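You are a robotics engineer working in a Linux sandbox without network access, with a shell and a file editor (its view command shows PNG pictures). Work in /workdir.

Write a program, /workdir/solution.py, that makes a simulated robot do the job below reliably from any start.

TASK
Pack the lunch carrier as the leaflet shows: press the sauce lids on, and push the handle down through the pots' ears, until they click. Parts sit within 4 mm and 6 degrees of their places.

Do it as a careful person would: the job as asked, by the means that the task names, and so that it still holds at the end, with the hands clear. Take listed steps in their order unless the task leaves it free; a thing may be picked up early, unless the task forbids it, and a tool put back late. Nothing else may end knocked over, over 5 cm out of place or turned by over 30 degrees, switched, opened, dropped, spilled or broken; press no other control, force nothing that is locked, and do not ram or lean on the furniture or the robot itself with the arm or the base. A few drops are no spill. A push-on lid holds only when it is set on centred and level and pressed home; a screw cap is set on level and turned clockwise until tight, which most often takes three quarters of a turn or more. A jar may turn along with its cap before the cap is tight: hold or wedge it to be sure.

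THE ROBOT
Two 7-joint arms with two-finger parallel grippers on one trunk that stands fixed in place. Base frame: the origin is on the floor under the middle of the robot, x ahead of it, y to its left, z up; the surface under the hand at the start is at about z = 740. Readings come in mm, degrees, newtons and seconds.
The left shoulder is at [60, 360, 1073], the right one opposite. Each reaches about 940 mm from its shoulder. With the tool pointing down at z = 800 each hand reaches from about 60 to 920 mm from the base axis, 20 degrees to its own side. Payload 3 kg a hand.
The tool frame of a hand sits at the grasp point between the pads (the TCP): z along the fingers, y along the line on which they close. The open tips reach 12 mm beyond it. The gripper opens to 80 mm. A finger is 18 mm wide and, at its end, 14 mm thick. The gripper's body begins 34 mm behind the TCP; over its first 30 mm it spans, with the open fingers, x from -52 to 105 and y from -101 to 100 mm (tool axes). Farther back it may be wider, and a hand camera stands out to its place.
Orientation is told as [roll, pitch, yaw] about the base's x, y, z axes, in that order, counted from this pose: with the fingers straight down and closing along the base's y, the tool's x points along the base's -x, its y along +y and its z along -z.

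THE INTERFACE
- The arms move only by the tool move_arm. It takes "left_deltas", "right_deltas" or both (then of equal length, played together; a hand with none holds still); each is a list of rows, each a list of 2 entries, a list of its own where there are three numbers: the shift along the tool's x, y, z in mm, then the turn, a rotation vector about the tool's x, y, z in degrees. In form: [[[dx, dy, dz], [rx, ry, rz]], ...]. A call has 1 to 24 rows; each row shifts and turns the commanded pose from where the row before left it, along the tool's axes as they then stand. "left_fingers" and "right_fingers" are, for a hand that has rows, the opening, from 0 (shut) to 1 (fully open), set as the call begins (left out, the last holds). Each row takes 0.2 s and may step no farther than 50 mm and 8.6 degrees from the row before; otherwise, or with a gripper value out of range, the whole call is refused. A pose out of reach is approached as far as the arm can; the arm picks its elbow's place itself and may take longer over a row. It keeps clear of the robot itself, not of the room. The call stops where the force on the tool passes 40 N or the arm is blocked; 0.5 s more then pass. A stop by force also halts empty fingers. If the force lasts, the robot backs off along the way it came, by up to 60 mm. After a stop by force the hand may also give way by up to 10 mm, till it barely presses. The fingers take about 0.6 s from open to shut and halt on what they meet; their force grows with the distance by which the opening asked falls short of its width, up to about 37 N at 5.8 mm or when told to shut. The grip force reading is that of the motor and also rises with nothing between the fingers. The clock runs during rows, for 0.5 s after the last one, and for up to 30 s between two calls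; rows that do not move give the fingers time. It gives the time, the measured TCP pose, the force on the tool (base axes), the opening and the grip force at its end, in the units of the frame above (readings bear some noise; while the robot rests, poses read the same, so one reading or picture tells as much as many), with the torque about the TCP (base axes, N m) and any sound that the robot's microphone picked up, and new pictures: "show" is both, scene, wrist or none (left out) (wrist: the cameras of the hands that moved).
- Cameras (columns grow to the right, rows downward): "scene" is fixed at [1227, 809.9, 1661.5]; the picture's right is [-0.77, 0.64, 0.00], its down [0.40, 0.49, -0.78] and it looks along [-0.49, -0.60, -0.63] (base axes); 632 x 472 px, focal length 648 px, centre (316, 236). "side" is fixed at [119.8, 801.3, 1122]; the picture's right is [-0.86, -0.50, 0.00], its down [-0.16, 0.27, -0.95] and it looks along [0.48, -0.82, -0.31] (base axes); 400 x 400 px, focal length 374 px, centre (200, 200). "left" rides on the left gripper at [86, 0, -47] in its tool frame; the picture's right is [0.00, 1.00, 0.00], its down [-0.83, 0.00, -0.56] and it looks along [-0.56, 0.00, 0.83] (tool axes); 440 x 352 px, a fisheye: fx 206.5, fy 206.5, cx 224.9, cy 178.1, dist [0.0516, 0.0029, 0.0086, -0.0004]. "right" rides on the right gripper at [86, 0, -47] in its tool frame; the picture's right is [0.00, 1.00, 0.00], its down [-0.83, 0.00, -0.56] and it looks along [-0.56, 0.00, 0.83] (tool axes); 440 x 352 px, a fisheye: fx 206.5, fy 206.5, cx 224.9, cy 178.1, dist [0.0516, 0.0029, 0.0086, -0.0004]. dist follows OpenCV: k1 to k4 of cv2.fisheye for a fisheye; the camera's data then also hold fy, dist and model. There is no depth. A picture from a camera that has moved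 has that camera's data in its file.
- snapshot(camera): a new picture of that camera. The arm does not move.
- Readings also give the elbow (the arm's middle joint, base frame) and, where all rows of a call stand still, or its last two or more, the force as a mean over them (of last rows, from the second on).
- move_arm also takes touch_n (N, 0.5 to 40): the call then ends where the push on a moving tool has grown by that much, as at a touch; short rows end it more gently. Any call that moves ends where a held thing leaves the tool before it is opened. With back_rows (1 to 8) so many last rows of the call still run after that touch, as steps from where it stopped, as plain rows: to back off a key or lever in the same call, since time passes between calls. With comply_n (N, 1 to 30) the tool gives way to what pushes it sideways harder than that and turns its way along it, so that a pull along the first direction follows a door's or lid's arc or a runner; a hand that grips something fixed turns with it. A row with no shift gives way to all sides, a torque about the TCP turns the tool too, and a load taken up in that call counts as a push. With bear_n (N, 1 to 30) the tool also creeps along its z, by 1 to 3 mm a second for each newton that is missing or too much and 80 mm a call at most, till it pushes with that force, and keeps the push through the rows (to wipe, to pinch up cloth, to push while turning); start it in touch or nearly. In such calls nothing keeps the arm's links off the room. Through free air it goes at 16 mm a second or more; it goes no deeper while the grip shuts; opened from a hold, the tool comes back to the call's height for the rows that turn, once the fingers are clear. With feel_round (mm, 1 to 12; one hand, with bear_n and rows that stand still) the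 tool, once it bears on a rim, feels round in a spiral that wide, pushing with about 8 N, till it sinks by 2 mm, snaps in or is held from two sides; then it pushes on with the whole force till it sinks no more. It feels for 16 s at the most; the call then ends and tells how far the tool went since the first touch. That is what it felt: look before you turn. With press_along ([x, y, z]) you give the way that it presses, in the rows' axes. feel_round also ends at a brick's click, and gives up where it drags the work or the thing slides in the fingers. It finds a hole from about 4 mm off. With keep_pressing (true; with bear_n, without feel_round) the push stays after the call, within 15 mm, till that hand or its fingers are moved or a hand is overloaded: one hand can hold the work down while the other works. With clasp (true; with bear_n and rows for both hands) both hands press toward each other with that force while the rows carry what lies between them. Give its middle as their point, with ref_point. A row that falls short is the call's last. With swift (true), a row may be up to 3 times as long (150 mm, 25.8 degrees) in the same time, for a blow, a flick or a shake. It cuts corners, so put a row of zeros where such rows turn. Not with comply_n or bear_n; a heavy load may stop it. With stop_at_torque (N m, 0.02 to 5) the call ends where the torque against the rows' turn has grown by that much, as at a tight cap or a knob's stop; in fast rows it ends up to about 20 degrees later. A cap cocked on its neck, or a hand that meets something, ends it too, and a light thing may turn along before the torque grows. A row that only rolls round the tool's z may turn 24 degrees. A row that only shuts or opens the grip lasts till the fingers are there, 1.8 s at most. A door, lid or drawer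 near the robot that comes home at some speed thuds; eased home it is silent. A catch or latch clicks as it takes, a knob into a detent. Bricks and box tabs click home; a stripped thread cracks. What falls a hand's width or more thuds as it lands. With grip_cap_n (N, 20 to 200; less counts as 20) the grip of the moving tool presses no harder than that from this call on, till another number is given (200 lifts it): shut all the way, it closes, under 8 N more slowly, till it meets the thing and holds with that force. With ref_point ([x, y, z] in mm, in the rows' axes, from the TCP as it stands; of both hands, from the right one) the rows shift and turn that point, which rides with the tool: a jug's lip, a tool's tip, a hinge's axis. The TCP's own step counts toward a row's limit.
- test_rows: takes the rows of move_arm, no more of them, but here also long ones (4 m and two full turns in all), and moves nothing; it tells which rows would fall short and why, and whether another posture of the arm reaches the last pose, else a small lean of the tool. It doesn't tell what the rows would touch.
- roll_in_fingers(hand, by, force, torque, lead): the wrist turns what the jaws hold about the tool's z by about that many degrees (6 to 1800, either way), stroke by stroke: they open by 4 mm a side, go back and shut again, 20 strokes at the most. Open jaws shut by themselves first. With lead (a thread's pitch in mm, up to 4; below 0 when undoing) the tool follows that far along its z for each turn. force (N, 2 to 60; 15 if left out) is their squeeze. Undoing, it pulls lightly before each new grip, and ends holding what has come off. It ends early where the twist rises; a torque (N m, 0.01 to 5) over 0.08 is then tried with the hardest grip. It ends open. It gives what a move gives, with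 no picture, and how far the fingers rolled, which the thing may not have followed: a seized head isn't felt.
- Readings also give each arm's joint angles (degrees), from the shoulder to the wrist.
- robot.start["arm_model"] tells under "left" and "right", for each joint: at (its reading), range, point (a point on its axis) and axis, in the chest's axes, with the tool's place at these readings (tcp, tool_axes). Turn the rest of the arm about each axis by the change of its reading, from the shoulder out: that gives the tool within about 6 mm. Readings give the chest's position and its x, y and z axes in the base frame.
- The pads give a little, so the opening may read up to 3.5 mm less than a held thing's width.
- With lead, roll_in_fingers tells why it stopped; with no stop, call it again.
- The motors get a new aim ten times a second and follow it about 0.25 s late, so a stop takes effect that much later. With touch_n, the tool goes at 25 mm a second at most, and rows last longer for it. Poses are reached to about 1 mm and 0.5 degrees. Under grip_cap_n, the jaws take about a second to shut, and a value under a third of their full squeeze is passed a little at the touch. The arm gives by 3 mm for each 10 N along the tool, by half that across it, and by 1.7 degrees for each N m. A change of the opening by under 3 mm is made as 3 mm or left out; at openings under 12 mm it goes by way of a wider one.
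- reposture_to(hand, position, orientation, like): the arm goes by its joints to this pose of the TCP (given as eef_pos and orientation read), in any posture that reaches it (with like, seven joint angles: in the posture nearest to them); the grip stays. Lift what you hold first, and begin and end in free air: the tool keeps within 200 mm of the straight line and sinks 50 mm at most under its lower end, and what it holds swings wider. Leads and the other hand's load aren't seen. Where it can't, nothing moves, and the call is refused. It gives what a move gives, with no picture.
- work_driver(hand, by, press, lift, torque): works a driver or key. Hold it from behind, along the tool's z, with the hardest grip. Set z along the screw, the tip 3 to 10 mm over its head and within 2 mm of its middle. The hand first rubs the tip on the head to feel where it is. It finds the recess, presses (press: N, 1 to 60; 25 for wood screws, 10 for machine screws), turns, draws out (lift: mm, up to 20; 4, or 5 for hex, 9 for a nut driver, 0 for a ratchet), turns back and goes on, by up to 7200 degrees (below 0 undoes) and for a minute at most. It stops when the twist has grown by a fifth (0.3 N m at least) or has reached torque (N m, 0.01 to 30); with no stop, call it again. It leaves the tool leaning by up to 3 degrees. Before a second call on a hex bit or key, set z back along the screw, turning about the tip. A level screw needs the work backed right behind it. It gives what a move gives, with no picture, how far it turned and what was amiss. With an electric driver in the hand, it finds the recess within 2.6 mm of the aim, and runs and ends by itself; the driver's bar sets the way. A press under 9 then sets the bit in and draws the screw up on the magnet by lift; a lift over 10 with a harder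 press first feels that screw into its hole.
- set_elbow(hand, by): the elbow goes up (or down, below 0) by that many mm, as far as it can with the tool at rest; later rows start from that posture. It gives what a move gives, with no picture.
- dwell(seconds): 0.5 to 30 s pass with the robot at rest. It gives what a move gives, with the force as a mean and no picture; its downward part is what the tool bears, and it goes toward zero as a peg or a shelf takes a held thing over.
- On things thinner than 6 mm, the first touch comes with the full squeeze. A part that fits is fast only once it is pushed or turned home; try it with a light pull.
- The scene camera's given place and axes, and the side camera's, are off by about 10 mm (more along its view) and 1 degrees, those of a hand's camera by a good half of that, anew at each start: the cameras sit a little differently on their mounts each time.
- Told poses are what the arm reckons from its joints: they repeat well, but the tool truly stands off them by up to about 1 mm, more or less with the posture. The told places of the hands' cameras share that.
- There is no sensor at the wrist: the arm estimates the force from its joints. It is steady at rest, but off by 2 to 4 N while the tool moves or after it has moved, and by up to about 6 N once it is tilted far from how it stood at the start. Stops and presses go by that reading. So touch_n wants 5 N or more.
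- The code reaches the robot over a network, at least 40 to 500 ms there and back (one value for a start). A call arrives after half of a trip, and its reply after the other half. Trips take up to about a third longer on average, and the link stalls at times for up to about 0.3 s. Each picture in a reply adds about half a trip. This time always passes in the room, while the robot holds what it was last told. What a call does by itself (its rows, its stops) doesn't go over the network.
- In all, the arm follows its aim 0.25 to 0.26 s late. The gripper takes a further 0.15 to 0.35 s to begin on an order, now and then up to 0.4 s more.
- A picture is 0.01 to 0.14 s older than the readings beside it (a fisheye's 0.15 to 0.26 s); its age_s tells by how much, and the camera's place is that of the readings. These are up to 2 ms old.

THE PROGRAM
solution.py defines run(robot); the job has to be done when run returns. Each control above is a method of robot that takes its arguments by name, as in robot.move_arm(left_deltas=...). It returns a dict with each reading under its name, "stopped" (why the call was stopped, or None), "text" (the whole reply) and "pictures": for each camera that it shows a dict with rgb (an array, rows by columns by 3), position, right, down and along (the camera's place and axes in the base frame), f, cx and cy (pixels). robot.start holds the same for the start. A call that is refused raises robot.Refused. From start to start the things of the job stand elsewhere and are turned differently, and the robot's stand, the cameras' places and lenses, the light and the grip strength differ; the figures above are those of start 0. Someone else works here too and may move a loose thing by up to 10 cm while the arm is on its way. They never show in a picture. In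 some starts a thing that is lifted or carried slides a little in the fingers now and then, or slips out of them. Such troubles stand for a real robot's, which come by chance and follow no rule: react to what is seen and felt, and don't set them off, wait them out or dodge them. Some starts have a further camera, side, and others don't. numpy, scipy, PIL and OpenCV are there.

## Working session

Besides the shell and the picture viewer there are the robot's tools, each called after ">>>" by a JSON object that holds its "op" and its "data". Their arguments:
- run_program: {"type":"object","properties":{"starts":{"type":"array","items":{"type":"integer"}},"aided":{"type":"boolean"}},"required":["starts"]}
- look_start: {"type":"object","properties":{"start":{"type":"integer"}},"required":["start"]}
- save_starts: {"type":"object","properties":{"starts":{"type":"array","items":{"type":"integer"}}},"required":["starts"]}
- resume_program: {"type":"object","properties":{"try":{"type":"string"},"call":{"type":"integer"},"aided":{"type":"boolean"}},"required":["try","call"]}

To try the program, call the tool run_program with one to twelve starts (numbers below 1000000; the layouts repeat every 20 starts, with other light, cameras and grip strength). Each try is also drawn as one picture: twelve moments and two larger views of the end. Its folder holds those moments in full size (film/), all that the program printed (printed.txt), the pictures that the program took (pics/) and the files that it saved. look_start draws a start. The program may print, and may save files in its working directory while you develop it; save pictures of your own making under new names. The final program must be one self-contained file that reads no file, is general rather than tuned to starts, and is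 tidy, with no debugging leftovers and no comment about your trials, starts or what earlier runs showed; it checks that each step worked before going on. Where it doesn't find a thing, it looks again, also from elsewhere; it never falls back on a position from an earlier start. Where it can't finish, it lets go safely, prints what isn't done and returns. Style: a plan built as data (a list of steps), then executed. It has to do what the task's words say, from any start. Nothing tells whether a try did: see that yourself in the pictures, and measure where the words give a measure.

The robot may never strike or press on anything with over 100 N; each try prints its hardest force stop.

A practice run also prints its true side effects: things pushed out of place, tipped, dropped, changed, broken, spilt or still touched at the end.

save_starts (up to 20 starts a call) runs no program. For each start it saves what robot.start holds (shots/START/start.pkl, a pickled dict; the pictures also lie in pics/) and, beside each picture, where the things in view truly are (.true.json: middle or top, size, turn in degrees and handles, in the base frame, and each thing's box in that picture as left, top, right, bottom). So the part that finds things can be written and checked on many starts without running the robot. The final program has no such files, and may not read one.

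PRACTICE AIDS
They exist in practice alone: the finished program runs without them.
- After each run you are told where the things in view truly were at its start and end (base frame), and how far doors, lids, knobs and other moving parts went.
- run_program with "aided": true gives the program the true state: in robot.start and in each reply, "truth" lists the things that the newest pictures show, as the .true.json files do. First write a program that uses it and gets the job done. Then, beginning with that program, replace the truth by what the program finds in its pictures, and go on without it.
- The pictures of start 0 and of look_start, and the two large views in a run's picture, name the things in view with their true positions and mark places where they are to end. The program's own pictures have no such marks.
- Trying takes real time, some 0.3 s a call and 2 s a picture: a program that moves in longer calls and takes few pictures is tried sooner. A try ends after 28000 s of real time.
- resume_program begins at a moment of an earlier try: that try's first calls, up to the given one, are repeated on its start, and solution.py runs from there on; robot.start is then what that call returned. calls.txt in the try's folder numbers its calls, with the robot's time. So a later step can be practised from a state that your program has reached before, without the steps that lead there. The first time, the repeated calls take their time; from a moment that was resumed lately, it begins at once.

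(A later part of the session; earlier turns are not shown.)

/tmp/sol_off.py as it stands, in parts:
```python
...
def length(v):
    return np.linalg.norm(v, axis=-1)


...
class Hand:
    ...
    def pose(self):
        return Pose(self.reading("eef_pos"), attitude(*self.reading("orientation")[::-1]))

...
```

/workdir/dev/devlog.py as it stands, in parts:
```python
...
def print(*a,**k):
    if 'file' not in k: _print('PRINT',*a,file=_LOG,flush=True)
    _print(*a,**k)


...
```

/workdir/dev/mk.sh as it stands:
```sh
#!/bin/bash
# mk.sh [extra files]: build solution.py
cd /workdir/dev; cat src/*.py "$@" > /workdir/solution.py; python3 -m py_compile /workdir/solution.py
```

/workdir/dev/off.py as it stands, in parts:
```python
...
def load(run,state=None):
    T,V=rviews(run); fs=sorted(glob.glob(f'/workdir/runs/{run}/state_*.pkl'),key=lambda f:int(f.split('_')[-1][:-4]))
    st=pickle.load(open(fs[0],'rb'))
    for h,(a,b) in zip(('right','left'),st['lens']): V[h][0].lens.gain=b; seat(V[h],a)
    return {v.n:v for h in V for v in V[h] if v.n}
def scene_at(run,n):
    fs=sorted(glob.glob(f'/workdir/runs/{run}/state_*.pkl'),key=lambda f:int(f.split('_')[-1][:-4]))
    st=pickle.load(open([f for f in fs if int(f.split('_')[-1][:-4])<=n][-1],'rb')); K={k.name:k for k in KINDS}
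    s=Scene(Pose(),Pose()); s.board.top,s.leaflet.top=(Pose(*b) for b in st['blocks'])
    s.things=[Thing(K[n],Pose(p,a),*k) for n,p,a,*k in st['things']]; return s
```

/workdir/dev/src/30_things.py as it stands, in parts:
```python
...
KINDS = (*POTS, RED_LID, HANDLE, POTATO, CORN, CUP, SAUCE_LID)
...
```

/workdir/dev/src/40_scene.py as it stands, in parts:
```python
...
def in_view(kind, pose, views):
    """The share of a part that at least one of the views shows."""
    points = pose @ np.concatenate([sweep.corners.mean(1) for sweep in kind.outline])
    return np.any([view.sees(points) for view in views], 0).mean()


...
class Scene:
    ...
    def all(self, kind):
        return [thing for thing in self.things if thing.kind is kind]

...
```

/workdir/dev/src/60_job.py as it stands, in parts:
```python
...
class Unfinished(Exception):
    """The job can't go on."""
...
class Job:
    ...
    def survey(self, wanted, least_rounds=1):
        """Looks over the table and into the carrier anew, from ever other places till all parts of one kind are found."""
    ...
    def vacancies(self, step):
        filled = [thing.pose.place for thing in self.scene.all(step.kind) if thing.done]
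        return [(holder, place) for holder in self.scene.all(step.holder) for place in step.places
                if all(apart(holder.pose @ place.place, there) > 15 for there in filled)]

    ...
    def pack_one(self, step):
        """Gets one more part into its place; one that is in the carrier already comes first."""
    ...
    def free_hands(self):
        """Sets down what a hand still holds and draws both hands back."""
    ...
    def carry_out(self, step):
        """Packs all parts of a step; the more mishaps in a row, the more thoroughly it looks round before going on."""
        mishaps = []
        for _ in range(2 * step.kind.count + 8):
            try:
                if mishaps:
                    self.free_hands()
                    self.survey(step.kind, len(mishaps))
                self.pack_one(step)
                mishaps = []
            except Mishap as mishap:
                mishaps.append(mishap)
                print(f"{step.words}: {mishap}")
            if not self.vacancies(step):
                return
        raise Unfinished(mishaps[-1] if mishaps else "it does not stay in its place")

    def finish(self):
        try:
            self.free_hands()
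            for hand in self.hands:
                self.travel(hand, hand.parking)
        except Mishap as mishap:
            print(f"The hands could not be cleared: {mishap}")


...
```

```bash
cd /workdir/dev; cat src/40_scene* src/50_hand*
```

```text
# ---------------------------------------------------------------- finding things

SURE = 0.45     # the agreement from which a fitted outline is believed


class Chart:
    """Several views, laid over each other on level planes round a place."""

    CELL = 3.0

    def __init__(self, views, middle=(660, -150), half=(300, 720)):
        x, y = (np.arange(m - h, m + h, self.CELL) for m, h in zip(middle, half))
        self.grid = np.stack([*np.meshgrid(x, y, indexing="ij"), np.zeros((len(x), len(y)))], -1)
        self.views, self.planes = views, {}

    def share(self, test, z):
        """How well each cell at height z passes a colour test; clear views count most."""
        if z not in self.planes:
            points = self.grid + z * UP
            weights = [view.sees(points) * view.clarity(points) ** 4 for view in self.views]
            self.planes[z] = [view.colours(points) for view in self.views], weights / (sum(weights) + 1e-4)
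        return sum(test(rgb) * weight for rgb, weight in zip(*self.planes[z])).astype(np.float32)

    def spots(self, patch, floor=BOARD, hidden=()):
        """Level poses at which the chart shows a patch, the likeliest first; none under `hidden`."""
        share, reach = self.share(patch.test, floor + patch.height), patch.radius + length(vec(*patch.half))
        steps = np.arange(-((reach + 24) // self.CELL), (reach + 24) // self.CELL + 1) * self.CELL
        cells, scores = np.stack(np.broadcast_arrays(steps[:, None], steps, 0.0), -1), []
        for yaw in patch.yaws:
            out = Block(upright((0, 0, 0), yaw), patch.half, patch.radius).beside(cells)
            inside, around = (out > -24) & (out < 0), (out > patch.radius / 6) & (out < 21)
            scores.append(cv2.filter2D(share, -1, inside / inside.sum() - around / around.sum(),
                                       borderType=cv2.BORDER_CONSTANT))
        scores = np.array(scores)
        for block in hidden:
            scores[:, block.distance(self.grid + (floor + 2) * UP) < 0] = 0
        while scores.max() > 0.28:
            k, i, j = np.unravel_index(scores.argmax(), scores.shape)
            scores[:, length(self.grid - self.grid[i, j]) < 1.7 * reach] = 0
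            yield upright(self.grid[i, j] + floor * UP, patch.yaws[k])


def clearest(views, place):
    """Those views that show a place best."""
    clear = {view: view.clarity(place) * (1 if view.sees(place, margin=6) else 0.1) for view in views}
    return [view for view in sorted(clear, key=clear.get)[-4:] if clear[view] >= 0.55 * max(clear.values())]


def in_view(kind, pose, views):
    """The share of a part that at least one of the views shows."""
    points = pose @ np.concatenate([sweep.corners.mean(1) for sweep in kind.outline])
    return np.any([view.sees(points) for view in views], 0).mean()


def measure(kind, guess, views, spread, yaw_within=5):
    """Fits a part to the views; gives its pose and their agreement with it."""
    pose, agreed = fit(kind.outline, guess, views, spread)
    if yaw_within and kind.ridges is not None:
        pose = fit_yaw(kind.ridges, pose, views, yaw_within)
    return pose, agreed


def wall_share(kind, place, views):
    """How much of a pot's outer wall, where the views face it, has the colour of this kind."""
    outward = heading(np.arange(0, 360, 6))
    points, seen = place + 65 * outward + 22 * UP, [np.zeros(5)]
    for view in views:
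        faced = view.sees(points) & ((unit(view.camera.place - points) * outward).sum(-1) > 0.3)
        seen.append(kind.wall(view.colours(points))[faced])
    return np.concatenate(seen).mean()


def rough_pots(views):
    """Where the pots stand, roughly, by a camera whose seat is not yet known."""
    fits = [fit(BLUE_POT.outline, spot, clearest(views, spot.place), (15, 15, 25, 0, 0, 0), (16, 10, 6, 4))
            for spot in itertools.islice(Chart(views).spots(BLUE_POT.patch), 8)]
    return [pose.at_height(BOARD) for pose, agreed in sorted(fits, key=lambda f: -f[1])[:len(POTS)] if agreed > 0.3]


def calibrate(lens, views):
    """Finds how a camera truly sits on its hand, from the pots' rims seen from many sides."""
    pots = rough_pots(views)
    change = np.zeros(6 + 2 * len(pots))

    def apply(x):
        lens.seat = x[:6]
        for view in views:
            view.reseat()
        return [pose.shifted((*shift, 0)) for pose, shift in zip(pots, x[6:].reshape(-1, 2))]

    def misfits(x):
        return np.concatenate([e.misfit(pose) for group, pose in zip(edges, apply(x)) for e in group])

    if not pots:
        return False
    for reach in (16, 10, 6, 4, 3, 2):
        edges = [[Edges(view, sweep, pose, reach) for view in views for sweep in BLUE_POT.outline]
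                 for pose in apply(change)]
        change = solve(misfits, change, np.repeat((10, 1, 20), (3, 3, len(change) - 6)), max(0.5, reach / 5))
    return max(agreement(group, pose) for group, pose in zip(edges, apply(change))) > SURE


class Scene:
    """What is known of the work place: the board, the leaflet and every part seen so far."""

    def __init__(self, board, leaflet_foot):
        self.board = Block(board, BOARD_PATCH.half)
        self.leaflet = Block(leaflet_foot @ Pose((-25, 0, 0), turn((0, -55, 0))) @ Pose((150, 0, 0)), (160, 230))
        self.things = []

    def all(self, kind):
        return [thing for thing in self.things if thing.kind is kind]

    @property
    def top(self):
        """The pot or lid that is uppermost on the carrier."""
        return max((t for t in self.things if t.packed and t.kind in (*POTS, RED_LID)), key=lambda t: t.pose.place[2])

    def blocks(self, but=None):
        """All that a hand must keep off; fingertips may come close to the board and the table."""
        ground = [replace(self.board, top=self.board.top.shifted(-3 * UP)), Block(Pose((0, 0, TABLE - 3)), (3e3, 3e3))]
        return [*ground, self.leaflet, *(block for thing in self.things if thing is not but for block in thing.blocks)]

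    def rests(self, kind, spot):
        """The ways in which a part may lie at a spot, each with how far its pose may be off."""
        if kind is HANDLE:
            return [(spot.at_height(BOARD + 8).turned(side) @ Pose(axes=LYING), (10, 0, 10, 0, 5, 0)) for side in (0, 180)]
        out, steps = self.board.beside(spot.place), 4 * np.eye(3)
        rests = [(spot.at_height(z), (8, 8, 0.5, 0.3, 0.3, 0))
                 for z, possible in ((BOARD, out < 8), (TABLE, out > kind.foot - 8)) if possible]
        if kind.foot and -20 < out < kind.foot + 8:
            outward = unit(self.board.beside(spot.place + steps) - self.board.beside(spot.place - steps))
            tilt = np.arctan2(BOARD - TABLE, kind.foot + max(out - 0.3 * kind.patch.height, -3))
            place = spot.at_height(TABLE).place + np.sin(tilt) * (kind.foot * UP - kind.patch.height * outward)
            rests.append((Pose(place, turn(np.cross(UP, outward) * np.degrees(tilt))), (8, 8, 2, 6, 6, 0)))
        return rests

    def examine(self, kind, spot, views):
        """The best fit of a part that lies at a spot on the board or the table; a level one is favoured."""
        fits = [measure(kind, guess, views, spread, 90 if kind.wall else 0) for guess, spread in self.rests(kind, spot)]
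        return max(fits, key=lambda f: f[1] - 0.04 * (abs(wrap(f[0].tilt, 90)) > 0.5))

    def sightings(self, kind, chart):
        """The poses of the loose parts of a kind that a chart shows, the surest first."""
        covers = [thing for thing in self.things if thing.kind in (*POTS, RED_LID) and (thing.packed or not kind.wall)]
        hidden = [self.leaflet] + [Block(thing.pose.shifted(50 * UP), radius=66) for thing in covers if thing.kind is not kind]
        fits = [self.examine(kind, spot, clearest(chart.views, spot.place))
                for spot in itertools.islice(chart.spots(kind.patch, hidden=hidden), kind.count + 3)
                if not kind.wall or wall_share(kind, spot.place, chart.views) > 0.15
                or any(apart(spot.place, thing.pose.place) < 15 for thing in self.all(kind))]
        poses = []
        for pose, agreed in sorted(fits, key=lambda f: -f[1]):
            new = all(apart(pose.place, other.place) > kind.radius for other in poses)
            if new and agreed > SURE and in_view(kind, pose, chart.views) > 0.5:
                poses.append(pose)
        return poses

    def notice(self, chart):
        """Brings the loose parts up to date from a chart; gives those that it shows."""
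        seen = []
        for kind in KINDS:
            loose = [thing for thing in self.all(kind) if not thing.packed]
            unknown = kind.count - len(self.all(kind))
            poses = self.sightings(kind, chart)[:len(loose) + unknown] if loose or unknown else []
            loose += [Thing(kind, Pose()) for _ in range(len(poses) - len(loose))]
            gaps = np.array([[apart(pose.place, thing.pose.place) ** 0.5 for thing in loose] for pose in poses])
            for i, j in zip(*linear_sum_assignment(gaps.reshape(len(poses), len(loose)))):
                loose[j].pose = poses[i]
                seen.append(loose[j])
            self.things += [thing for thing in seen if thing not in self.things]
        return seen

    def strays(self, kind, views):
        """The small parts that lie in the top pot without having been found in their places."""
        pot = self.top.pose
        done = [Block(thing.pose.shifted(50 * UP), radius=kind.radius) for thing in self.all(kind) if thing.done]
        for spot in Chart(views, pot.place, (90, 90)).spots(kind.patch, pot.place[2] + 15, done):
            fits = [fit(kind.outline + list(kind.crown), spot.at_height(pot.place[2] + z), views, kind.play)
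                    for z in (4.5, 14, 23, 32)]
            pose, agreed = max(fits, key=lambda f: f[1])
            if agreed > SURE and apart(pose.place, pot.place) < 55:
                yield Thing(kind, pose, packed=True)

    def shift_carrier(self, change):
        for thing in self.things:
            if thing.packed:
                thing.pose = change @ thing.pose

    def follow_carrier(self, views, turning=True):
        """Measures the carrier by its top, looking round if it has moved; tells if it was found."""
        top, floor = self.top, self.top.pose.place[2]
        others = [Block(t.pose.shifted(200 * UP), radius=50) for t in self.things if t.kind.wall and not t.packed]
        spots = Chart(views, top.pose.place, (160, 160)).spots(top.kind.patch, floor, others)
        for guess in itertools.chain([top.pose], itertools.islice(spots, 3)):
            pose, agreed = fit(top.kind.outline, guess, clearest(views, guess.place), (8, 8, 0, 0, 0, 0))
            if agreed > SURE:
                within = turning * (4 if apart(pose.place, top.pose.place) < 3 else 90)
                self.shift_carrier(Pose(pose.at_height(floor).place - top.pose.place))
                pot = top if top.kind.wall else self.all(GREEN_POT)[0]
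                level = upright(pot.pose.place, pot.pose.yaw)
                self.shift_carrier(fit_yaw(pot.kind.ridges if pot is top else EARS, level, views, within) @ level.inverse)
                return True
        return False

    def free_places(self, thing):
        """Poses on the board at which a part can be set down, with room all round."""
        if thing.kind is HANDLE:
            return [thing.pose]
        half_x, half_y = vec(*self.board.half) - thing.kind.foot - 15
        places = self.board.top @ vec(*itertools.product(np.arange(-half_x, half_x, 25), np.arange(-half_y, half_y, 25), [0]))
        room = np.min([block.distance(places + 4 * UP) for block in self.blocks(thing)[2:]], 0) - thing.kind.radius
        return [Pose(place) for place in places[room > min(45, room.max() - 10)]]


# ---------------------------------------------------------------- arms

class Mishap(Exception):
    """Something did not go as planned."""


def gripper(gap):
    """Points on the outside of the fingers and the hand's body, in the tool's frame."""
    points = []
    for z in (12, 3, -5, -10, -15, -21, -30):
        wide, thick = np.interp(-z, (5, 21), (9, 10.5)), np.interp(-z, (5, 21), (14, 26.5))
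        steps = np.linspace(0, 1, 5 if z == 12 else 3)
        points += [((2 * x - 1) * wide, side * (gap / 2 + y * thick), z) for x in steps for y in steps for side in (1, -1)]
    for z, count in ((-32, 11), (-65, 5), (-120, 5)):
        points += itertools.product(np.linspace(-52, 35, count // 2 + 1), np.linspace(-100, 100, count), [z])
        points += itertools.product((58, 82, 105), (-25, 0, 25), [z])
    return vec(*points)


def crowding(points, blocks):
    """For each set of points: 0 in free air, more near the blocks, infinite where they touch."""
    low, high = points.min((0, 1)), points.max((0, 1))
    cost = np.zeros(len(points))
    for block in blocks:
        if block.distance((low + high) / 2) < length(high - low) / 2 + 15:
            room = block.distance(points).min(-1)
            cost += np.where(room > 0.2, 30 * np.exp(-np.abs(room) / 3), np.inf)
    return cost


class Link:
    """The robot, with its latest reply and whether a click has been heard."""

    def __init__(self, robot):
        self.robot, self.reply, self.clicked = robot, robot.start, False

    def move_arm(self, **arguments):
        try:
            self.reply = self.robot.move_arm(**arguments)
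        except self.robot.Refused as refusal:
            raise Mishap(f"a move was refused: {refusal}") from refusal
        self.clicked |= any(sound in str(self.reply.get("heard")) for sound in ("snap", "click"))
        return self.reply["stopped"]


class Hand:
    """One arm with its gripper and camera, moved by absolute poses."""

    STILL = [[0.0, 0.0, 0.0], [0.0, 0.0, 0.0]]

    def __init__(self, link, name):
        self.link, self.name = link, name
        self.side = 1 if name == "left" else -1
        self.shoulder = vec(*link.reply["chest position"]) + (60, 360 * self.side, 0)
        self.parking = Pose((480, 520 * self.side, 1040), attitude())
        self.lens = Lens()
        self.aim = self.pose                 # the commanded pose, from which the next rows count
        self.load, self.held = None, None    # the thing in the fingers and its pose in the tool's frame
        self.view = None                     # the latest one

    def reading(self, key):
        return self.link.reply[f"{self.name}_{key}"]

    @property
    def pose(self):
        return Pose(self.reading("eef_pos"), attitude(*self.reading("orientation")[::-1]))

    @property
    def gap(self):
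        return self.reading("finger_gap")

    def holds(self, kind):
        return abs(self.gap - kind.width) < min(0.6 * kind.width, 6) and self.reading("grasp_force") > 8

    def points(self, gap=None):
        """Points on the gripper and its load, in the tool's frame."""
        load = [block.points for block in self.load.kind.blocks_at(self.held)] if self.load else []
        return np.concatenate([gripper(max(self.gap, gap or 0)), *load])

    def lean_and_twist(self, pose):
        """The tool's lean from straight down, its yaw, and how far that is from the wrist's middle."""
        lean = swing(-UP, pose.axis)
        middle = bearing(pose.place - self.shoulder) - 45 * self.side
        twist = wrap(bearing(-(lean.T @ pose.axes)[:, 0]) - middle)
        return turn_of(lean), middle + twist, twist

    def strain(self, pose):
        """How awkward a pose is for the arm; infinite if it is out of reach."""
        flange = pose.place - 207 * pose.axis - self.shoulder
        stretch = length(flange - 88 * unit(flange - (flange @ pose.axis) * pose.axis))
        lean, _, twist = self.lean_and_twist(pose)
        if not (290 < stretch < 705 and abs(twist) < 150 and length(lean) < 62):
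            return np.inf
        return 8 * (stretch / 700) ** 8 + 6 * (twist / 150) ** 4 + length(lean) / 8

    def effort(self, pose):
        """How hard it is to get to a pose from where the hand is."""
        spin = self.lean_and_twist(pose)[1] - self.lean_and_twist(self.pose)[1]
        return self.strain(pose) + apart(pose.place, self.pose.place) / 10 + abs(spin) / 10

    def between(self, start, end, shares):
        """Poses on the way from one pose to another, turning the way that the wrist can."""
        (lean0, yaw0, _), (lean1, yaw1, _) = self.lean_and_twist(start), self.lean_and_twist(end)
        return [Pose(start.place + s * (end.place - start.place),
                     turn(lean0 + s * (lean1 - lean0)) @ attitude(yaw0 + s * (yaw1 - yaw0))) for s in shares]

    def rows(self, start, end, step):
        """Rows of at most `step` mm from one pose to another, easing in and out."""
        (lean0, yaw0, _), (lean1, yaw1, _) = self.lean_and_twist(start), self.lean_and_twist(end)
        spin = length(lean1 - lean0) + abs(yaw1 - yaw0)
        count = int(max(length(end.place - start.place) / step, spin / min(8.2, step / 2))) + 1
        shares = np.cumsum([0.3, 0.7] + [1] * (count - 1) + [0.7, 0.3] if count > 2 else [1] * count)
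        poses = [start] + self.between(start, end, shares / shares[-1])
        changes = [before.inverse @ after for before, after in zip(poses, poses[1:])]
        return [[change.place.tolist(), turn_of(change.axes).tolist()] for change in changes]

    def move(self, *path, step=40.0, gap=None, rest=0, **options):
        """Goes through the poses of `path`; gives why it was stopped, or None."""
        path, stopped = [self.aim, *path], None
        rows = [row for start, end in zip(path, path[1:]) for row in self.rows(start, end, step)] + [self.STILL] * rest
        if gap is not None:
            options[f"{self.name}_fingers"] = float(np.clip(gap / 80, 0, 1))
        while rows and not stopped:
            stopped = self.link.move_arm(**{f"{self.name}_deltas": rows[:24]}, **options)
            rows = rows[24:]
        off = path[-1].inverse @ self.pose
        strayed = stopped or length(off.place) > 2.5 or length(turn_of(off.axes)) > 1.5
        self.aim = path[-1].nudged(np.append(off.place, turn_of(off.axes)) * (1 if strayed else 0.15))
        return stopped

    def go(self, *path, **options):
        """A move through free air, which has to arrive."""
        stopped = self.move(*path, **options)
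        if stopped or length(self.pose.place - path[-1].place) > 15:
            raise Mishap(f"the {self.name} hand did not arrive: {stopped or 'out of reach'}")

    def feel(self, pose, force=7, step=5.0):
        """Goes slowly toward a pose till it touches something; gives how far short it ends."""
        way = unit(pose.place - self.aim.place)
        self.move(pose, step=step, touch_n=force)
        return (pose.place - self.pose.place) @ way

    def fingers(self, gap, **options):
        self.move(gap=gap, rest=5, **options)

    def backed(self, distance, pose=None):
        return (pose or self.aim) @ Pose((0, 0, -distance))

    def look(self):
        self.move(rest=1, show="wrist")
        self.view = View(self.link.reply["pictures"][self.name], self.pose, self.gap, self.lens)
        return self.view

    def grasp(self, thing, held):
        """Shuts the fingers on a thing that has this pose in the tool's frame."""
        self.fingers(0, grip_cap_n=thing.kind.squeeze)
        if not self.holds(thing.kind):
            raise Mishap(f"the fingers missed the {thing.kind.name}")
        self.load, self.held = thing, held

    def check_hold(self, view):
        """Finds how far the load has slid up or down in the fingers; gives what the view shows past it."""
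        kind = self.load.kind
        if not self.holds(kind):
            raise Mishap(f"the {kind.name} has slipped")
        slides = []
        for z in (0, -6, 6):
            pose, agreed = fit(kind.outline, self.held @ Pose(z * UP), [view.at(Pose())], (0.7, 0.7, 6, 0, 0, 0))
            slides.append((agreed - abs(z) / 60, (self.held.inverse @ pose).place[2]))
        agreed, slide = max(slides)
        if agreed > SURE - 0.1 and abs(slide) > 2:
            self.held = self.held @ Pose(slide * UP)
        return view.behind(kind.blocks_at(self.pose @ self.held))
```

```bash
cd /workdir/dev; cat devlog.py mock.py lg.sh rs.sh off.py rec.py x_hd.py
```

```text
import pickle as _pk, time as _time
_LOG=open('log.txt','w')
def log(*a):
    np.set_printoptions(precision=1,suppress=True,linewidth=200)
    print(*a,file=_LOG,flush=True)
class _Rec:
    def __init__(s,robot):
        s.robot=robot; s.start=robot.start; s.Refused=robot.Refused; s.n=0; s.f=open('replies.pkl','wb'); s.dump('start',{},s.start)
    def dump(s,name,kw,r):
        q=dict(r)
        if q.get('pictures'): q['pictures']={c:{k:v for k,v in p.items() if k!='rgb'} for c,p in q['pictures'].items()}
        _pk.dump((s.n,name,kw,q),s.f); s.f.flush()
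    def __getattr__(s,name):
        def f(**o):
            s.n+=1
            try: r=getattr(s.robot,name)(**o)
            except s.Refused as e:
                log(f'   #{s.n} REFUSED',name,e); raise
            s.dump(name,o,r)
            extra=[l[:150] for l in r['text'].split('\n') if not l.startswith(('t:','chest','left_','right_')) and 'allow a turn' not in l]
            h='left' if 'left_deltas' in o or o.get('hand')=='left' else 'right'
            if h+'_eef_pos' in r and name!='snapshot':
                log(f"   #{s.n} {h[0]} t{r['t']:.0f} n{len(o.get(h+'_deltas',[]))}",'' if name=='move_arm' else name,{k.replace(h+'_',''):(round(v,2) if isinstance(v,float) else v) for k,v in o.items() if 'deltas' not in k} or '',r[h+'_eef_pos'],r[h+'_orientation'],'F',r[h+'_force'],'g',r[h+'_finger_gap'],r[h+'_grasp_force'],*(['J',np.round(r[h+'_joint angles']).astype(int)] if abs(r[h+'_orientation'][0])+abs(r[h+'_orientation'][1])>33 else []),*extra)
            else: log(f'   #{s.n}',name,*extra)
            return r
        return f
_run=run
def run(robot):
    t=_time.process_time()
    try: _run(_Rec(robot))
    finally: log('cpu',round(_time.process_time()-t,1))


def _p(x):
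    if isinstance(x,Pose):
        if x.axis[2]<-.3: a=Rotation.from_matrix(x.axes@FINGERS_DOWN).as_euler('xyz',degrees=True); return f'{np.round(x.place,1)}rpy{np.round(a)}'
        return f'{np.round(x.place,1)}y{x.yaw:.1f}t{x.tilt:.1f}'
    if isinstance(x,Thing): return x.kind.name+_p(x.pose)
    if isinstance(x,Route): return f'{x.hand.name} cost {x.cost:.0f} {_p(x.thing)} pick {_p(x.start@x.grip)} put {_p(x.end@x.grip)}'
    return str(x)
_TR={}
def _truth(link,kind,pose):
    nm={'blue pot':'blue','yellow pot':'yellow','green pot':'green','red lid':'red','potato':'potato','corn slice':'corn','sauce cup':'chilli','sauce lid':'cup lid'}.get(kind.name,'handle')
    c=pose@(UP*{'potato':16.4,'corn slice':13,'sauce cup':14,'sauce lid':4.5,'red lid':15.5}.get(kind.name,25))
    T=[t for t in link.reply.get('truth') or [] if nm in t['name']]
    if not T: return ''
    t=min(T,key=lambda t:length(vec(*t['centre'])-c))
    return f" | true-est {np.round(vec(*t['centre'])-c,1)} tilt {t['tilt']}"+(f" yaw {wrap(t['yaw']-pose.yaw,180):.1f}" if kind.wall else '')
def _wrap(cls,name,before=None,after=None):
    f=getattr(cls,name)
    def g(s,*a,**k):
        m=before(s,*a,**k) if before else None
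        if isinstance(m,str): log(m)
        r=f(s,*a,**k)
        if after: log(after(s,m,r,*a,**k))
        return r
    setattr(cls,name,g)
def _hold(s,m,r,view):
    k=s.load.kind; a=fit(k.outline,s.held,[view.at(Pose())],(.7,.7,3,0,0,0))[1]
    return f'HOLD {k.name} slide {(m.inverse@s.held).place[2]:.1f} agree {a:.2f} used {s.held is not m}'+_truth(s.link,k,s.pose@s.held)
def _check(s,m,r,t,h,p):
    g=h.pose@p; e=g.inverse@t.kind.aligned(t.pose,g); v=min(s.hands,key=lambda q:apart(q.pose.place,t.pose.place)).view
    a=fit(t.kind.outline+list(t.kind.crown),t.pose,[v],(.1,.1,0,0,0,0),(2,))[1]
    return f'CHECK {t.kind.name} err {_p(e)} agree {a:.2f} shift {np.round(s.hands[0].lens.shift[:2],1)}'+_truth(s.link,t.kind,t.pose)
_wrap(Job,'take',lambda s,r:'TAG take '+_p(r),lambda s,m,res,r:f'TOOK {res} {_p(r.thing)}'+_truth(s.link,r.thing.kind,r.thing.pose))
_wrap(Job,'set_on',lambda s,r,h,p:'TAG set '+r.thing.kind.name)
_wrap(Job,'set_aside',lambda s,h,e:'TAG aside '+_p(e))
_wrap(Hand,'check_hold',lambda s,v:s.held,_hold)
_wrap(Job,'nudge',lambda s,r:'TAG nudge '+_p(r),lambda *a:'NUDGED')
_wrap(Job,'lower',None,lambda s,m,r,h,e,*d:f'LOWER short {r:.1f} end {_p(e)} is {_p(h.pose@h.held)}')
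_wrap(Job,'work_down',lambda s,*a:s.link.robot.n,lambda s,m,r,h,e,d:f'THREAD {r} calls {s.link.robot.n-m} is {_p(h.pose@h.held)}')
_wrap(Job,'inspect',lambda s,t,*g:'TAG inspect '+t.kind.name,_check)
_wrap(Job,'survey',lambda s,k,*a:'TAG survey '+k.name,lambda s,m,r,k,*a:'SCENE '+' '.join(_p(t) for t in s.scene.things if not t.done))
_wrap(Job,'begin',lambda s:'TAG begin',lambda s,m,r:'SCENE '+' '.join(_p(t) for t in s.scene.things)+f' seats {[np.round(h.lens.seat,1) for h in s.hands]}')
_wrap(Job,'press',lambda s,h:'TAG press',lambda s,m,r,h:f'PRESS {s.link.clicked} z {h.pose.place[2]:.1f}')
_wrap(Scene,'follow_carrier',lambda s,v,**k:s.top.pose,lambda s,m,r,v,**k:f'FOLLOW {r} {_p(s.top)} moved {np.round(s.top.pose.place-m.place,1)[:2]} {s.top.pose.yaw-m.yaw:.1f} agree {fit(s.top.kind.outline,s.top.pose,clearest(v,s.top.pose.place),(.1,.1,0,0,0,0),(2,))[1]:.2f}'+_truth(_JOB[0].link,s.top.kind,s.top.pose))
_JOB=[]
_wrap(Job,'__init__',lambda s,r:_JOB.append(s))
def _limit(s,*a):
    if s.link.reply['t']>1150: raise Unfinished('dev time limit')
_wrap(Job,'pack_one',_limit); _wrap(Job,'survey',_limit)
_print=print
def print(*a,**k):
    if 'file' not in k: _print('PRINT',*a,file=_LOG,flush=True)
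    _print(*a,**k)


def _save(s,*a):
    st=dict(lens=[(h.lens.seat,h.lens.gain) for h in s.hands],shift=s.hands[0].lens.shift,things=[(t.kind.name,t.pose.place,t.pose.axes,t.packed,t.done) for t in s.scene.things],
            blocks=[(b.top.place,b.top.axes) for b in (s.scene.board,s.scene.leaflet)])
    _pk.dump(st,open(f'state_{s.link.robot.n}.pkl','wb')); return f'STATE {s.link.robot.n}'
_wrap(Job,'pack_one',_save)
def _resume(path):
    def begin(s):
        st=_pk.load(open(path,'rb')); K={k.name:k for k in KINDS}
        for h,(a,b) in zip(s.hands,st['lens']): h.lens.seat,h.lens.gain,h.lens.shift=a,b,st.get('shift',np.zeros(3)).copy()
        s.scene=Scene(Pose(),Pose())
        s.scene.board.top,s.scene.leaflet.top=(Pose(*b) for b in st['blocks'])
        s.scene.things=[Thing(K[n],Pose(p,a),*k) for n,p,a,*k in st['things']]
    Job.begin=begin
# mock.py layouts : run the job on an ideal robot, with perception patched out
import sys,os,pickle,time,numpy as np, camlib
os.chdir('/tmp')
G={}; exec(compile(open('/workdir/solution.py').read(),'/workdir/solution.py','exec'),G); globals().update({k:v for k,v in G.items() if k not in('print','__name__')})
NM={BLUE_POT:'blue',YELLOW_POT:'yellow',GREEN_POT:'green',RED_LID:'red',POTATO:'potato',CORN:'corn',CUP:'chilli',SAUCE_LID:'cup lid'}
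PIC=pickle.load(open('/workdir/shots/0/start.pkl','rb'))['pictures']['right']
def scene_of(s):
    T=camlib.truth(s); y0=[t for t in T if 'yellow' in t['name']][0]['centre'][1]-175
    sc=Scene(Pose((600,y0,748)),upright((819,-42,740),2) if s==2 else Pose((830,y0,740)))
    for k,n in NM.items():
        for t in T:
            if n in t['name']:
                p=upright(vec(*t['centre'][:2],t['centre'][2]-t['size'][2]/2),0 if k.round else t['yaw'])
                if t['tilt'] and k is not POTATO:
                    c=vec(*t['centre']); st=4*np.eye(3); o=unit(sc.board.beside(c+st)-sc.board.beside(c-st)); R=turn(np.cross(UP,o)*t['tilt']); p=Pose(c-R[:,2]*t['size'][2]/2,R)
                if k is POTATO: p=Pose(vec(*t['centre'])-16.4*UP)
                sc.things.append(Thing(k,p,k is BLUE_POT,k is BLUE_POT))
    sc.things.append(Thing(HANDLE,Pose((681,y0-335,756),LYING))); return sc
class R:
    class Refused(Exception): pass
    def __init__(s):
        s.P={'left':Pose((480,520,1040),attitude()),'right':Pose((480,-520,1040),attitude())}; s.g={'left':80,'right':80}; s.t=0; s.n=0; s.start=s.rep(); s.worst=[]
    def rep(s,**k):
        r={'t':s.t,'chest position':[0,0,1073],'stopped':None,'text':'','pictures':{},**k}
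        for h,p in s.P.items():
            r[h+'_eef_pos']=p.place.tolist(); r[h+'_orientation']=Rotation.from_matrix(p.axes@FINGERS_DOWN).as_euler('xyz',degrees=True).round(2).tolist()
            r[h+'_finger_gap']=s.g[h]; r[h+'_grasp_force']=20; r[h+'_force']=[0,0,0]; r[h+'_joint angles']=[0]*7
            A=p.axes; r['pictures'][h]=dict(PIC,position=p@vec(86,0,-47),right=A@vec(0,1,0),down=A@vec(-.83,0,-.56),along=A@vec(-.56,0,.83))
        return r
    def move_arm(s,**k):
        h='left' if 'left_deltas' in k else 'right'; job=G['_JOB'][-1]; hand=job.hands[h=='left']; rows=k[h+'_deltas']; assert 0<len(rows)<=24
        if h+'_fingers' in k:
            s.g[h]=80*k[h+'_fingers']
            if s.g[h]==0 and 'grip_cap_n' in k: s.g[h]=14 if R.kind is None else R.kind.width
        for d,t in rows:
            assert length(vec(*d))<=50 and length(vec(*t))<=8.6,(d,t)
            s.P[h]=s.P[h]@Pose(d,turn(t))
            if hand.strain(s.P[h])==np.inf: s.worst.append(f'reach{s.P[h].place.round()}')
            if job.scene:
                pts=s.P[h]@gripper(s.g[h])
                for t in job.scene.things+[None]:
                    if t is hand.load or (t and t.kind is R.kind): continue
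                    d=min(b.distance(pts).min() for b in (t.blocks if t else job.scene.blocks()[:3]))
                    if d<-0.5: s.worst.append(f'hit {t.kind.name if t else "ground"} {d:.0f} with {R.kind and R.kind.name}')
        s.t+=0.2*len(rows)+1; s.n+=1
        return s.rep(**({'heard':'snap'} if 'bear_n' in k else {}))
G['fit']=lambda o,g,v,s,r=None:(g,.8); G['fit_yaw']=lambda r,p,v,w:p
Scene.notice=lambda s,*a,**k:list(s.things); Scene.examine=lambda s,k,spot,v:(spot,0.)
_t=Job.take
def take(s,r): R.kind=r.thing.kind; R.out.append(f'{R.kind.name[:2] if R.kind is not SAUCE_LID else "li"}{r.hand.name[0].upper()}{r.cost:.0f}/{180-r.grip.tilt:.0f}'); return _t(s,r)
Job.take=take
if __name__=='__main__':
  for s in map(int,sys.argv[1:]):
    def begin(j): j.scene=scene_of(s)
    Job.begin=begin; R.out=[]; R.kind=None; r=R(); t0=time.time(); G['run'](r)
    print(s,f'{time.time()-t0:.0f}s sim {r.t:.0f} calls {r.n}',' '.join(R.out),sorted(set(r.worst))[:6])
#!/bin/bash
# lg.sh run start : condensed log
grep -v '^   #' /workdir/runs/$1_start$2/log.txt | grep -v 'THREAD True calls [34] \|STATE\|TAG set\|TAG inspect\|SCENE\|FOLLOW True' | sed 's/  */ /g' | cut -c1-${3:-150}
#!/bin/bash
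# rs.sh run n : build a solution that resumes from state n of a run
echo "_resume('/workdir/runs/$1/state_$2.pkl')" > /tmp/res.py; /workdir/dev/mk.sh devlog.py /tmp/res.py
import glob, json, os, sys, pickle, numpy as np, cv2, time
import camlib, rec
src=''.join(open(f).read() for f in sorted(glob.glob('/workdir/dev/src/*.py')))
open('/tmp/sol_off.py','w').write(src)
exec(compile(src,'/tmp/sol_off.py','exec'),globals())
np.set_printoptions(precision=2,suppress=True,linewidth=200)
def canvas(v,sc=2): return cv2.resize(np.clip(v.rgb*v.lens.gain,0,255).astype(np.uint8),None,fx=sc,fy=sc,interpolation=cv2.INTER_CUBIC)
def dots(im,uv,col,sc=2,r=1):
    for p in np.asarray(uv).reshape(-1,2):
        if np.all(np.abs(p)<5000): cv2.circle(im,(int(round(((p[0]+.5)*sc-.5)*16)),int(round(((p[1]+.5)*sc-.5)*16))),int(r*16),col,-1,cv2.LINE_AA,4)
def montage(name,ims,cols):
    h=max(i.shape[0] for i in ims); w=max(i.shape[1] for i in ims)
    ims=[cv2.copyMakeBorder(i,0,h-i.shape[0],0,w-i.shape[1],cv2.BORDER_CONSTANT) for i in ims]
    while len(ims)%cols: ims.append(np.zeros_like(ims[0]))
    camlib.save(f'/workdir/v/{name}.png',np.vstack([np.hstack(ims[i:i+cols]) for i in range(0,len(ims),cols)]))
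def plane(v,o,ex,ey,w,h,res,grid=10):
    gx,gy=np.meshgrid(np.arange(-w/2,w/2,res),np.arange(-h/2,h/2,res))
    im=np.clip(v.colours(np.asarray(o,float)+gx[...,None]*np.asarray(ex)+gy[...,None]*np.asarray(ey)),0,255).astype(np.uint8).copy()
    if grid:
        for g in np.arange(-(w//2//grid)*grid,w/2+1,grid):
            for k in np.arange(-(h//2//grid)*grid,h/2+1,grid):
                cv2.circle(im,(int(round((g+w/2)/res)),int(round((k+h/2)/res))),2 if (g==0 or k==0) else 1,(0,255,255),-1)
    return im
def top(v,o,w,h,res,grid=10): return plane(v,o,[0,1,0],[1,0,0],w,h,res,grid)
def overlay(v,outline,pose,sc=2,crop=None,text=None,im=None):
    im=canvas(v,sc) if im is None else im; P=[]
    for s in outline:
        e=Edges(v,s,pose,2); uv=v.project(pose@e.points); P.append(uv)
        dots(im,uv[e.good],(0,255,0),sc,1); dots(im,uv[e.visible&~e.good],(255,0,255),sc,1)
    if crop:
        c=(np.concatenate(P).mean(0)*sc).astype(int); im=cv2.getRectSubPix(im,(crop,crop),(float(c[0]),float(c[1])))
    if text: cv2.putText(im,text,(3,14),0,.45,(255,255,0),1)
    return im
def rviews(run):
    R=rec.load(run); out={}
    for h in ('right','left'):
        L=Lens(); out[h]=[]
        for n,name,kw,r in R:
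            if 'rgb' in (r.get('pictures') or {}).get(h,{}):
                ro,pi,ya=r[h+'_orientation']
                v=View(r['pictures'][h],Pose(r[h+'_eef_pos'],attitude(ya,pi,ro)),r[h+'_finger_gap'],L); v.tag=r['tag'] or 'start'; v.n=n; v.truth=r.get('truth'); v.hand=h; out[h].append(v)
        if out[h]: L.balance(out[h][1:4] or out[h])
    return R[0][3].get('truth'),out
def seat(views,x):
    views[0].lens.seat=np.array(x)
    for v in views: v.reseat()
def tpose(t):
    return upright(vec(*t['centre'][:2],t['centre'][2]-t['size'][2]/2),t['yaw'])
def load(run,state=None):
    T,V=rviews(run); fs=sorted(glob.glob(f'/workdir/runs/{run}/state_*.pkl'),key=lambda f:int(f.split('_')[-1][:-4]))
    st=pickle.load(open(fs[0],'rb'))
    for h,(a,b) in zip(('right','left'),st['lens']): V[h][0].lens.gain=b; seat(V[h],a)
    return {v.n:v for h in V for v in V[h] if v.n}
def scene_at(run,n):
    fs=sorted(glob.glob(f'/workdir/runs/{run}/state_*.pkl'),key=lambda f:int(f.split('_')[-1][:-4]))
    st=pickle.load(open([f for f in fs if int(f.split('_')[-1][:-4])<=n][-1],'rb')); K={k.name:k for k in KINDS}
    s=Scene(Pose(),Pose()); s.board.top,s.leaflet.top=(Pose(*b) for b in st['blocks'])
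    s.things=[Thing(K[n],Pose(p,a),*k) for n,p,a,*k in st['things']]; return s
import glob, pickle, re, cv2, numpy as np
def load(run):
    run=glob.glob(f'/workdir/runs/*{run}')[-1] if not run.startswith('/') else run
    out=[]; f=open(run+'/replies.pkl','rb')
    while True:
        try: out.append(pickle.load(f))
        except EOFError: break
    files={c:sorted(glob.glob(f'{run}/pics/*_{c}.png'),key=lambda p:int(p.split('/')[-1].split('_')[0])) for c in ('left','right','scene','side')}
    tags={}; tag=None
    for l in open(run+'/log.txt'):
        if l.startswith('TAG'): tag=l[4:].strip()
        m=re.match(r'\s+#(\d+)',l)
        if m: tags[int(m.group(1))]=tag
    for n,name,kw,r in out:
        r['tag']=tags.get(n); r['n']=n
        for c,p in (r.get('pictures') or {}).items():
            if files[c] and not (n==0 and not files[c][0].split('/')[-1].startswith('000')):
                p['file']=files[c].pop(0); p['rgb']=cv2.imread(p['file'])[:,:,::-1].copy()
    return out
from off import *
rows=[]; ims=[]
for run in sorted(glob.glob('/workdir/runs/017*')):
    run=run.split('/')[-1]; V=load(run); sc=scene_at(run,45)
    views=[v for n,v in V.items() if v.tag=='begin']
    ch=Chart(views); spot=next(ch.spots(HANDLE.patch,hidden=[sc.leaflet])); cv=clearest(views,spot.place)
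    p,a=sc.examine(HANDLE,spot,cv)
    print(run[-3:],len(cv),round(a,2),[round(agreement([Edges(v,s,p,2) for v in cv],p)*max(sum(Edges(v,s,p,2).visible.sum() for v in cv),20)/max(1,sum(Edges(v,s,p,2).visible.sum() for v in cv)),2) for s in HANDLE.outline])
    if run[-3:] in ('215','200'): ims+=[overlay(v,HANDLE.outline,p,3,480) for v in cv[-2:]]
montage('a',ims,4)
```

```bash
cd /workdir/dev; python3 - <<'E'
p='src/60_job.py'; s=open(p).read()
a=s.index("        mishaps = []\n        for _ in range(2 * step.kind.count + 8):")
b=s.index("    def finish(self):")
s=s[:a]+'''        mishaps, tries_left = [], 2 * step.kind.count + 8
        while self.vacancies(step):
            if not tries_left:
                raise Unfinished(mishaps[-1] if mishaps else "it does not stay in its place")
            tries_left -= 1
            try:
                if mishaps:
                    self.free_hands()
                    self.survey(step.kind, len(mishaps))
                self.pack_one(step)
                mishaps = []
            except Mishap as mishap:
                mishaps.append(mishap)
                print(f"{step.words}: {mishap}")

'''+s[b:]
open(p,'w').write(s)
E
./mk.sh devlog.py; (python3 mock.py 0 1 2 3 4 5 6 7 8 9 > /tmp/m1.txt 2>&1 &  python3 mock.py 10 11 12 13 14 15 16 17 18 19 > /tmp/m2.txt 2>&1; wait); cat /tmp/m1.txt /tmp/m2.txt | cut -c1-260
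```

```text
The lunch carrier is packed.
0 11s sim 657 calls 298 poR29/7 poR38/7 poR41/7 poR47/7 yeL7/0 coR30/7 coR33/7 coR33/7 coR40/7 grR3/0 saL14/5 saL17/5 liL30/0 liL31/0 reL9/0 haR26/55 []
The lunch carrier is packed.
1 11s sim 643 calls 293 poR31/7 poR36/7 poR35/7 poR47/7 yeR5/0 coR28/7 coR33/7 coR34/7 coR44/7 grR4/0 saL16/10 saL18/5 liL36/0 liL40/0 reL12/0 haR26/55 []
The lunch carrier is packed.
2 12s sim 642 calls 293 poR31/7 poR36/7 poR39/7 poR63/7 yeR7/0 coR31/7 coR35/7 coR35/7 coR55/14 grR5/0 saL17/10 saL17/5 liL31/0 liL45/0 reL11/0 haR26/55 []
The lunch carrier is packed.
3 12s sim 641 calls 294 poR33/7 poR37/7 poR35/7 poR46/7 yeR5/0 coR28/7 coR33/7 coR34/7 coR38/7 grR2/0 saL15/10 saL19/5 liL31/0 liL33/0 reL12/0 haR26/55 []
The lunch carrier is packed.
4 11s sim 633 calls 295 poR32/7 poR36/7 poR34/7 poR47/7 yeR4/0 coR28/7 coR33/7 coR33/7 coR38/7 grR2/0 saR17/5 saR20/10 liR30/0 liL35/0 reL14/0 haR26/55 ['reach[ 639. -180.  929.]', 'reach[ 639. -180.  933.]', 'reach[ 640. -180.  894.]', 'reach[ 640. -180.  895
The lunch carrier is packed.
5 11s sim 642 calls 298 poR30/7 poR36/7 poR34/7 poR48/7 yeR4/0 coR28/7 coR32/7 coR33/7 coR38/7 grR2/0 saR17/5 saL20/5 liR34/0 liL32/0 reL13/0 haR26/55 []
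The lunch carrier is packed.
6 12s sim 625 calls 295 poR28/7 poR35/7 poR35/7 poR41/7 yeR4/0 coR28/7 coR33/7 coR33/7 coR38/7 grR2/0 saR18/5 saR20/10 liR30/0 liL32/0 reL13/0 haR26/55 []
The lunch carrier is packed.
7 11s sim 640 calls 294 poR32/7 poR38/7 poR35/7 poR48/7 yeR6/0 coR29/7 coR33/7 coR34/7 coR39/7 grR3/0 saL14/5 saL17/5 liL31/0 liL32/0 reL9/0 haR26/55 []
The lunch carrier is packed.
8 11s sim 655 calls 308 poR29/7 poR34/7 poR38/7 poR46/7 yeR3/0 coR28/7 coR32/7 coR34/7 coR39/7 grR2/0 saR14/5 saR15/10 liR28/0 liR30/0 reL8/0 reR7/0 haR29/55 []
The lunch carrier is packed.
9 11s sim 641 calls 295 poR30/7 poR35/7 poR36/7 poR46/7 yeR6/0 coR28/7 coR33/7 coR32/7 coR41/7 grR3/0 saL14/10 saL16/5 liL29/0 liL30/0 reL10/0 haR26/55 []
The lunch carrier is packed.
10 11s sim 656 calls 309 poR29/7 poR34/7 poR34/7 poR43/7 yeR4/0 coR28/7 coR33/7 coR34/7 coR41/7 grR2/0 saR15/5 saR17/10 liR30/0 liR41/0 reL6/0 reR7/0 haR28/55 []
The lunch carrier is packed.
11 11s sim 649 calls 307 poR29/7 poR34/7 poR34/7 poR51/7 yeR4/0 coR28/7 coR33/7 coR34/7 coR38/7 grR2/0 saR15/5 saR17/10 liR29/0 liR31/0 reL8/0 reR7/0 haR28/55 []
The lunch carrier is packed.
12 12s sim 651 calls 296 poR33/7 poR37/7 poR35/7 poR44/7 yeR6/0 coR29/7 coR34/7 coR34/7 coR39/7 grR3/0 saL14/10 saL17/5 liL32/0 liR41/0 reL9/0 haR26/55 []
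The lunch carrier is packed.
13 11s sim 636 calls 296 poR30/7 poR36/7 poR34/7 poR47/7 yeR4/0 coR28/7 coR33/7 coR34/7 coR38/7 grR2/0 saR17/5 saL21/5 liL33/0 liL37/0 reL17/0 haR26/55 ['reach[ 639. -180.  929.]', 'reach[ 639. -180.  933.]', 'reach[ 640. -180.  895.]', 'reach[ 640. -180.  896
The lunch carrier is packed.
14 12s sim 637 calls 293 poR31/7 poR35/7 poR37/7 poR42/7 yeR6/0 coR28/7 coR33/7 coR33/7 coR38/7 grR4/0 saL15/10 saL15/5 liL29/0 liL38/0 reL11/0 haR26/55 []
The lunch carrier is packed.
15 12s sim 660 calls 299 poR32/7 poR36/7 poR35/7 poR42/7 yeR6/0 coR29/7 coR34/7 coR34/7 coR47/7 grR5/0 saL15/5 saL20/5 liL30/0 liR41/0 reL9/0 haR26/55 []
The lunch carrier is packed.
16 12s sim 642 calls 294 poR31/7 poR37/7 poR35/7 poR43/7 yeR6/0 coR29/7 coR34/7 coR34/7 coR39/7 grR3/0 saL14/5 saL17/5 liL33/0 liL33/0 reL13/0 haR26/55 []
The lunch carrier is packed.
17 11s sim 651 calls 299 poR28/7 poR34/7 poR37/7 poR41/7 yeR3/0 coR28/7 coR34/7 coR33/7 coR50/7 grR2/0 saR15/5 saL20/5 liR32/0 liR32/0 reL14/0 haR26/55 []
The lunch carrier is packed.
18 11s sim 639 calls 294 poR33/7 poR37/7 poR35/7 poR48/7 yeR6/0 coR29/7 coR33/7 coR34/7 coR39/7 grR3/0 saL14/10 saL17/5 liL31/0 liL32/0 reL10/0 haR26/55 []
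The lunch carrier is packed.
19 11s sim 650 calls 306 poR31/7 poR35/7 poR34/7 poR80/14 yeR3/0 coR28/7 coR32/7 coR33/7 coR37/7 grR2/0 saR17/5 saR17/10 liR30/0 liR33/0 reL7/0 reR6/0 haR28/55 []
```

```bash
cd /workdir/dev; cat > x_iv.py <<'E'
from off import *
for run in sorted(glob.glob('/workdir/runs/017*')):
    run=run.split('/')[-1]; V=load(run); sc=scene_at(run,45)
    views=[v for n,v in V.items() if v.tag=='begin']
    out=[]
    for t in sc.things: out.append(f'{t.kind.name[:3]}{in_view(t.kind,t.pose,views):.2f}')
    low=[o for o in out if float(o[3:])<.9]
    # first close-in view of every take
    prev=None; ci=[]
    for n in sorted(V):
        v=V[n]
        if v.tag.startswith('take') and v.tag!=prev:
            s=scene_at(run,n); import re
            m=re.search(r'cost \d+ ([a-z ]+)\[([^\]]+)\]',v.tag); k=[k for k in KINDS if k.name==m.group(1)][0]; p=np.array(m.group(2).split(),float)
            t=min(s.all(k),key=lambda t:length(t.pose.place-p),default=None)
            if t: ci.append(f'{k.name[:3]}{in_view(k,t.pose,[v]):.2f}')
        prev=v.tag
    print(run[-3:],low,[c for c in ci if float(c[3:])<.9])
E
python3 x_iv.py
```

```text
200 [] []
202 [] []
204 [] []
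205 [] []
207 [] []
209 [] []
212 [] []
213 [] []
215 [] ['han0.89']
216 [] []
217 [] []
218 [] []
```

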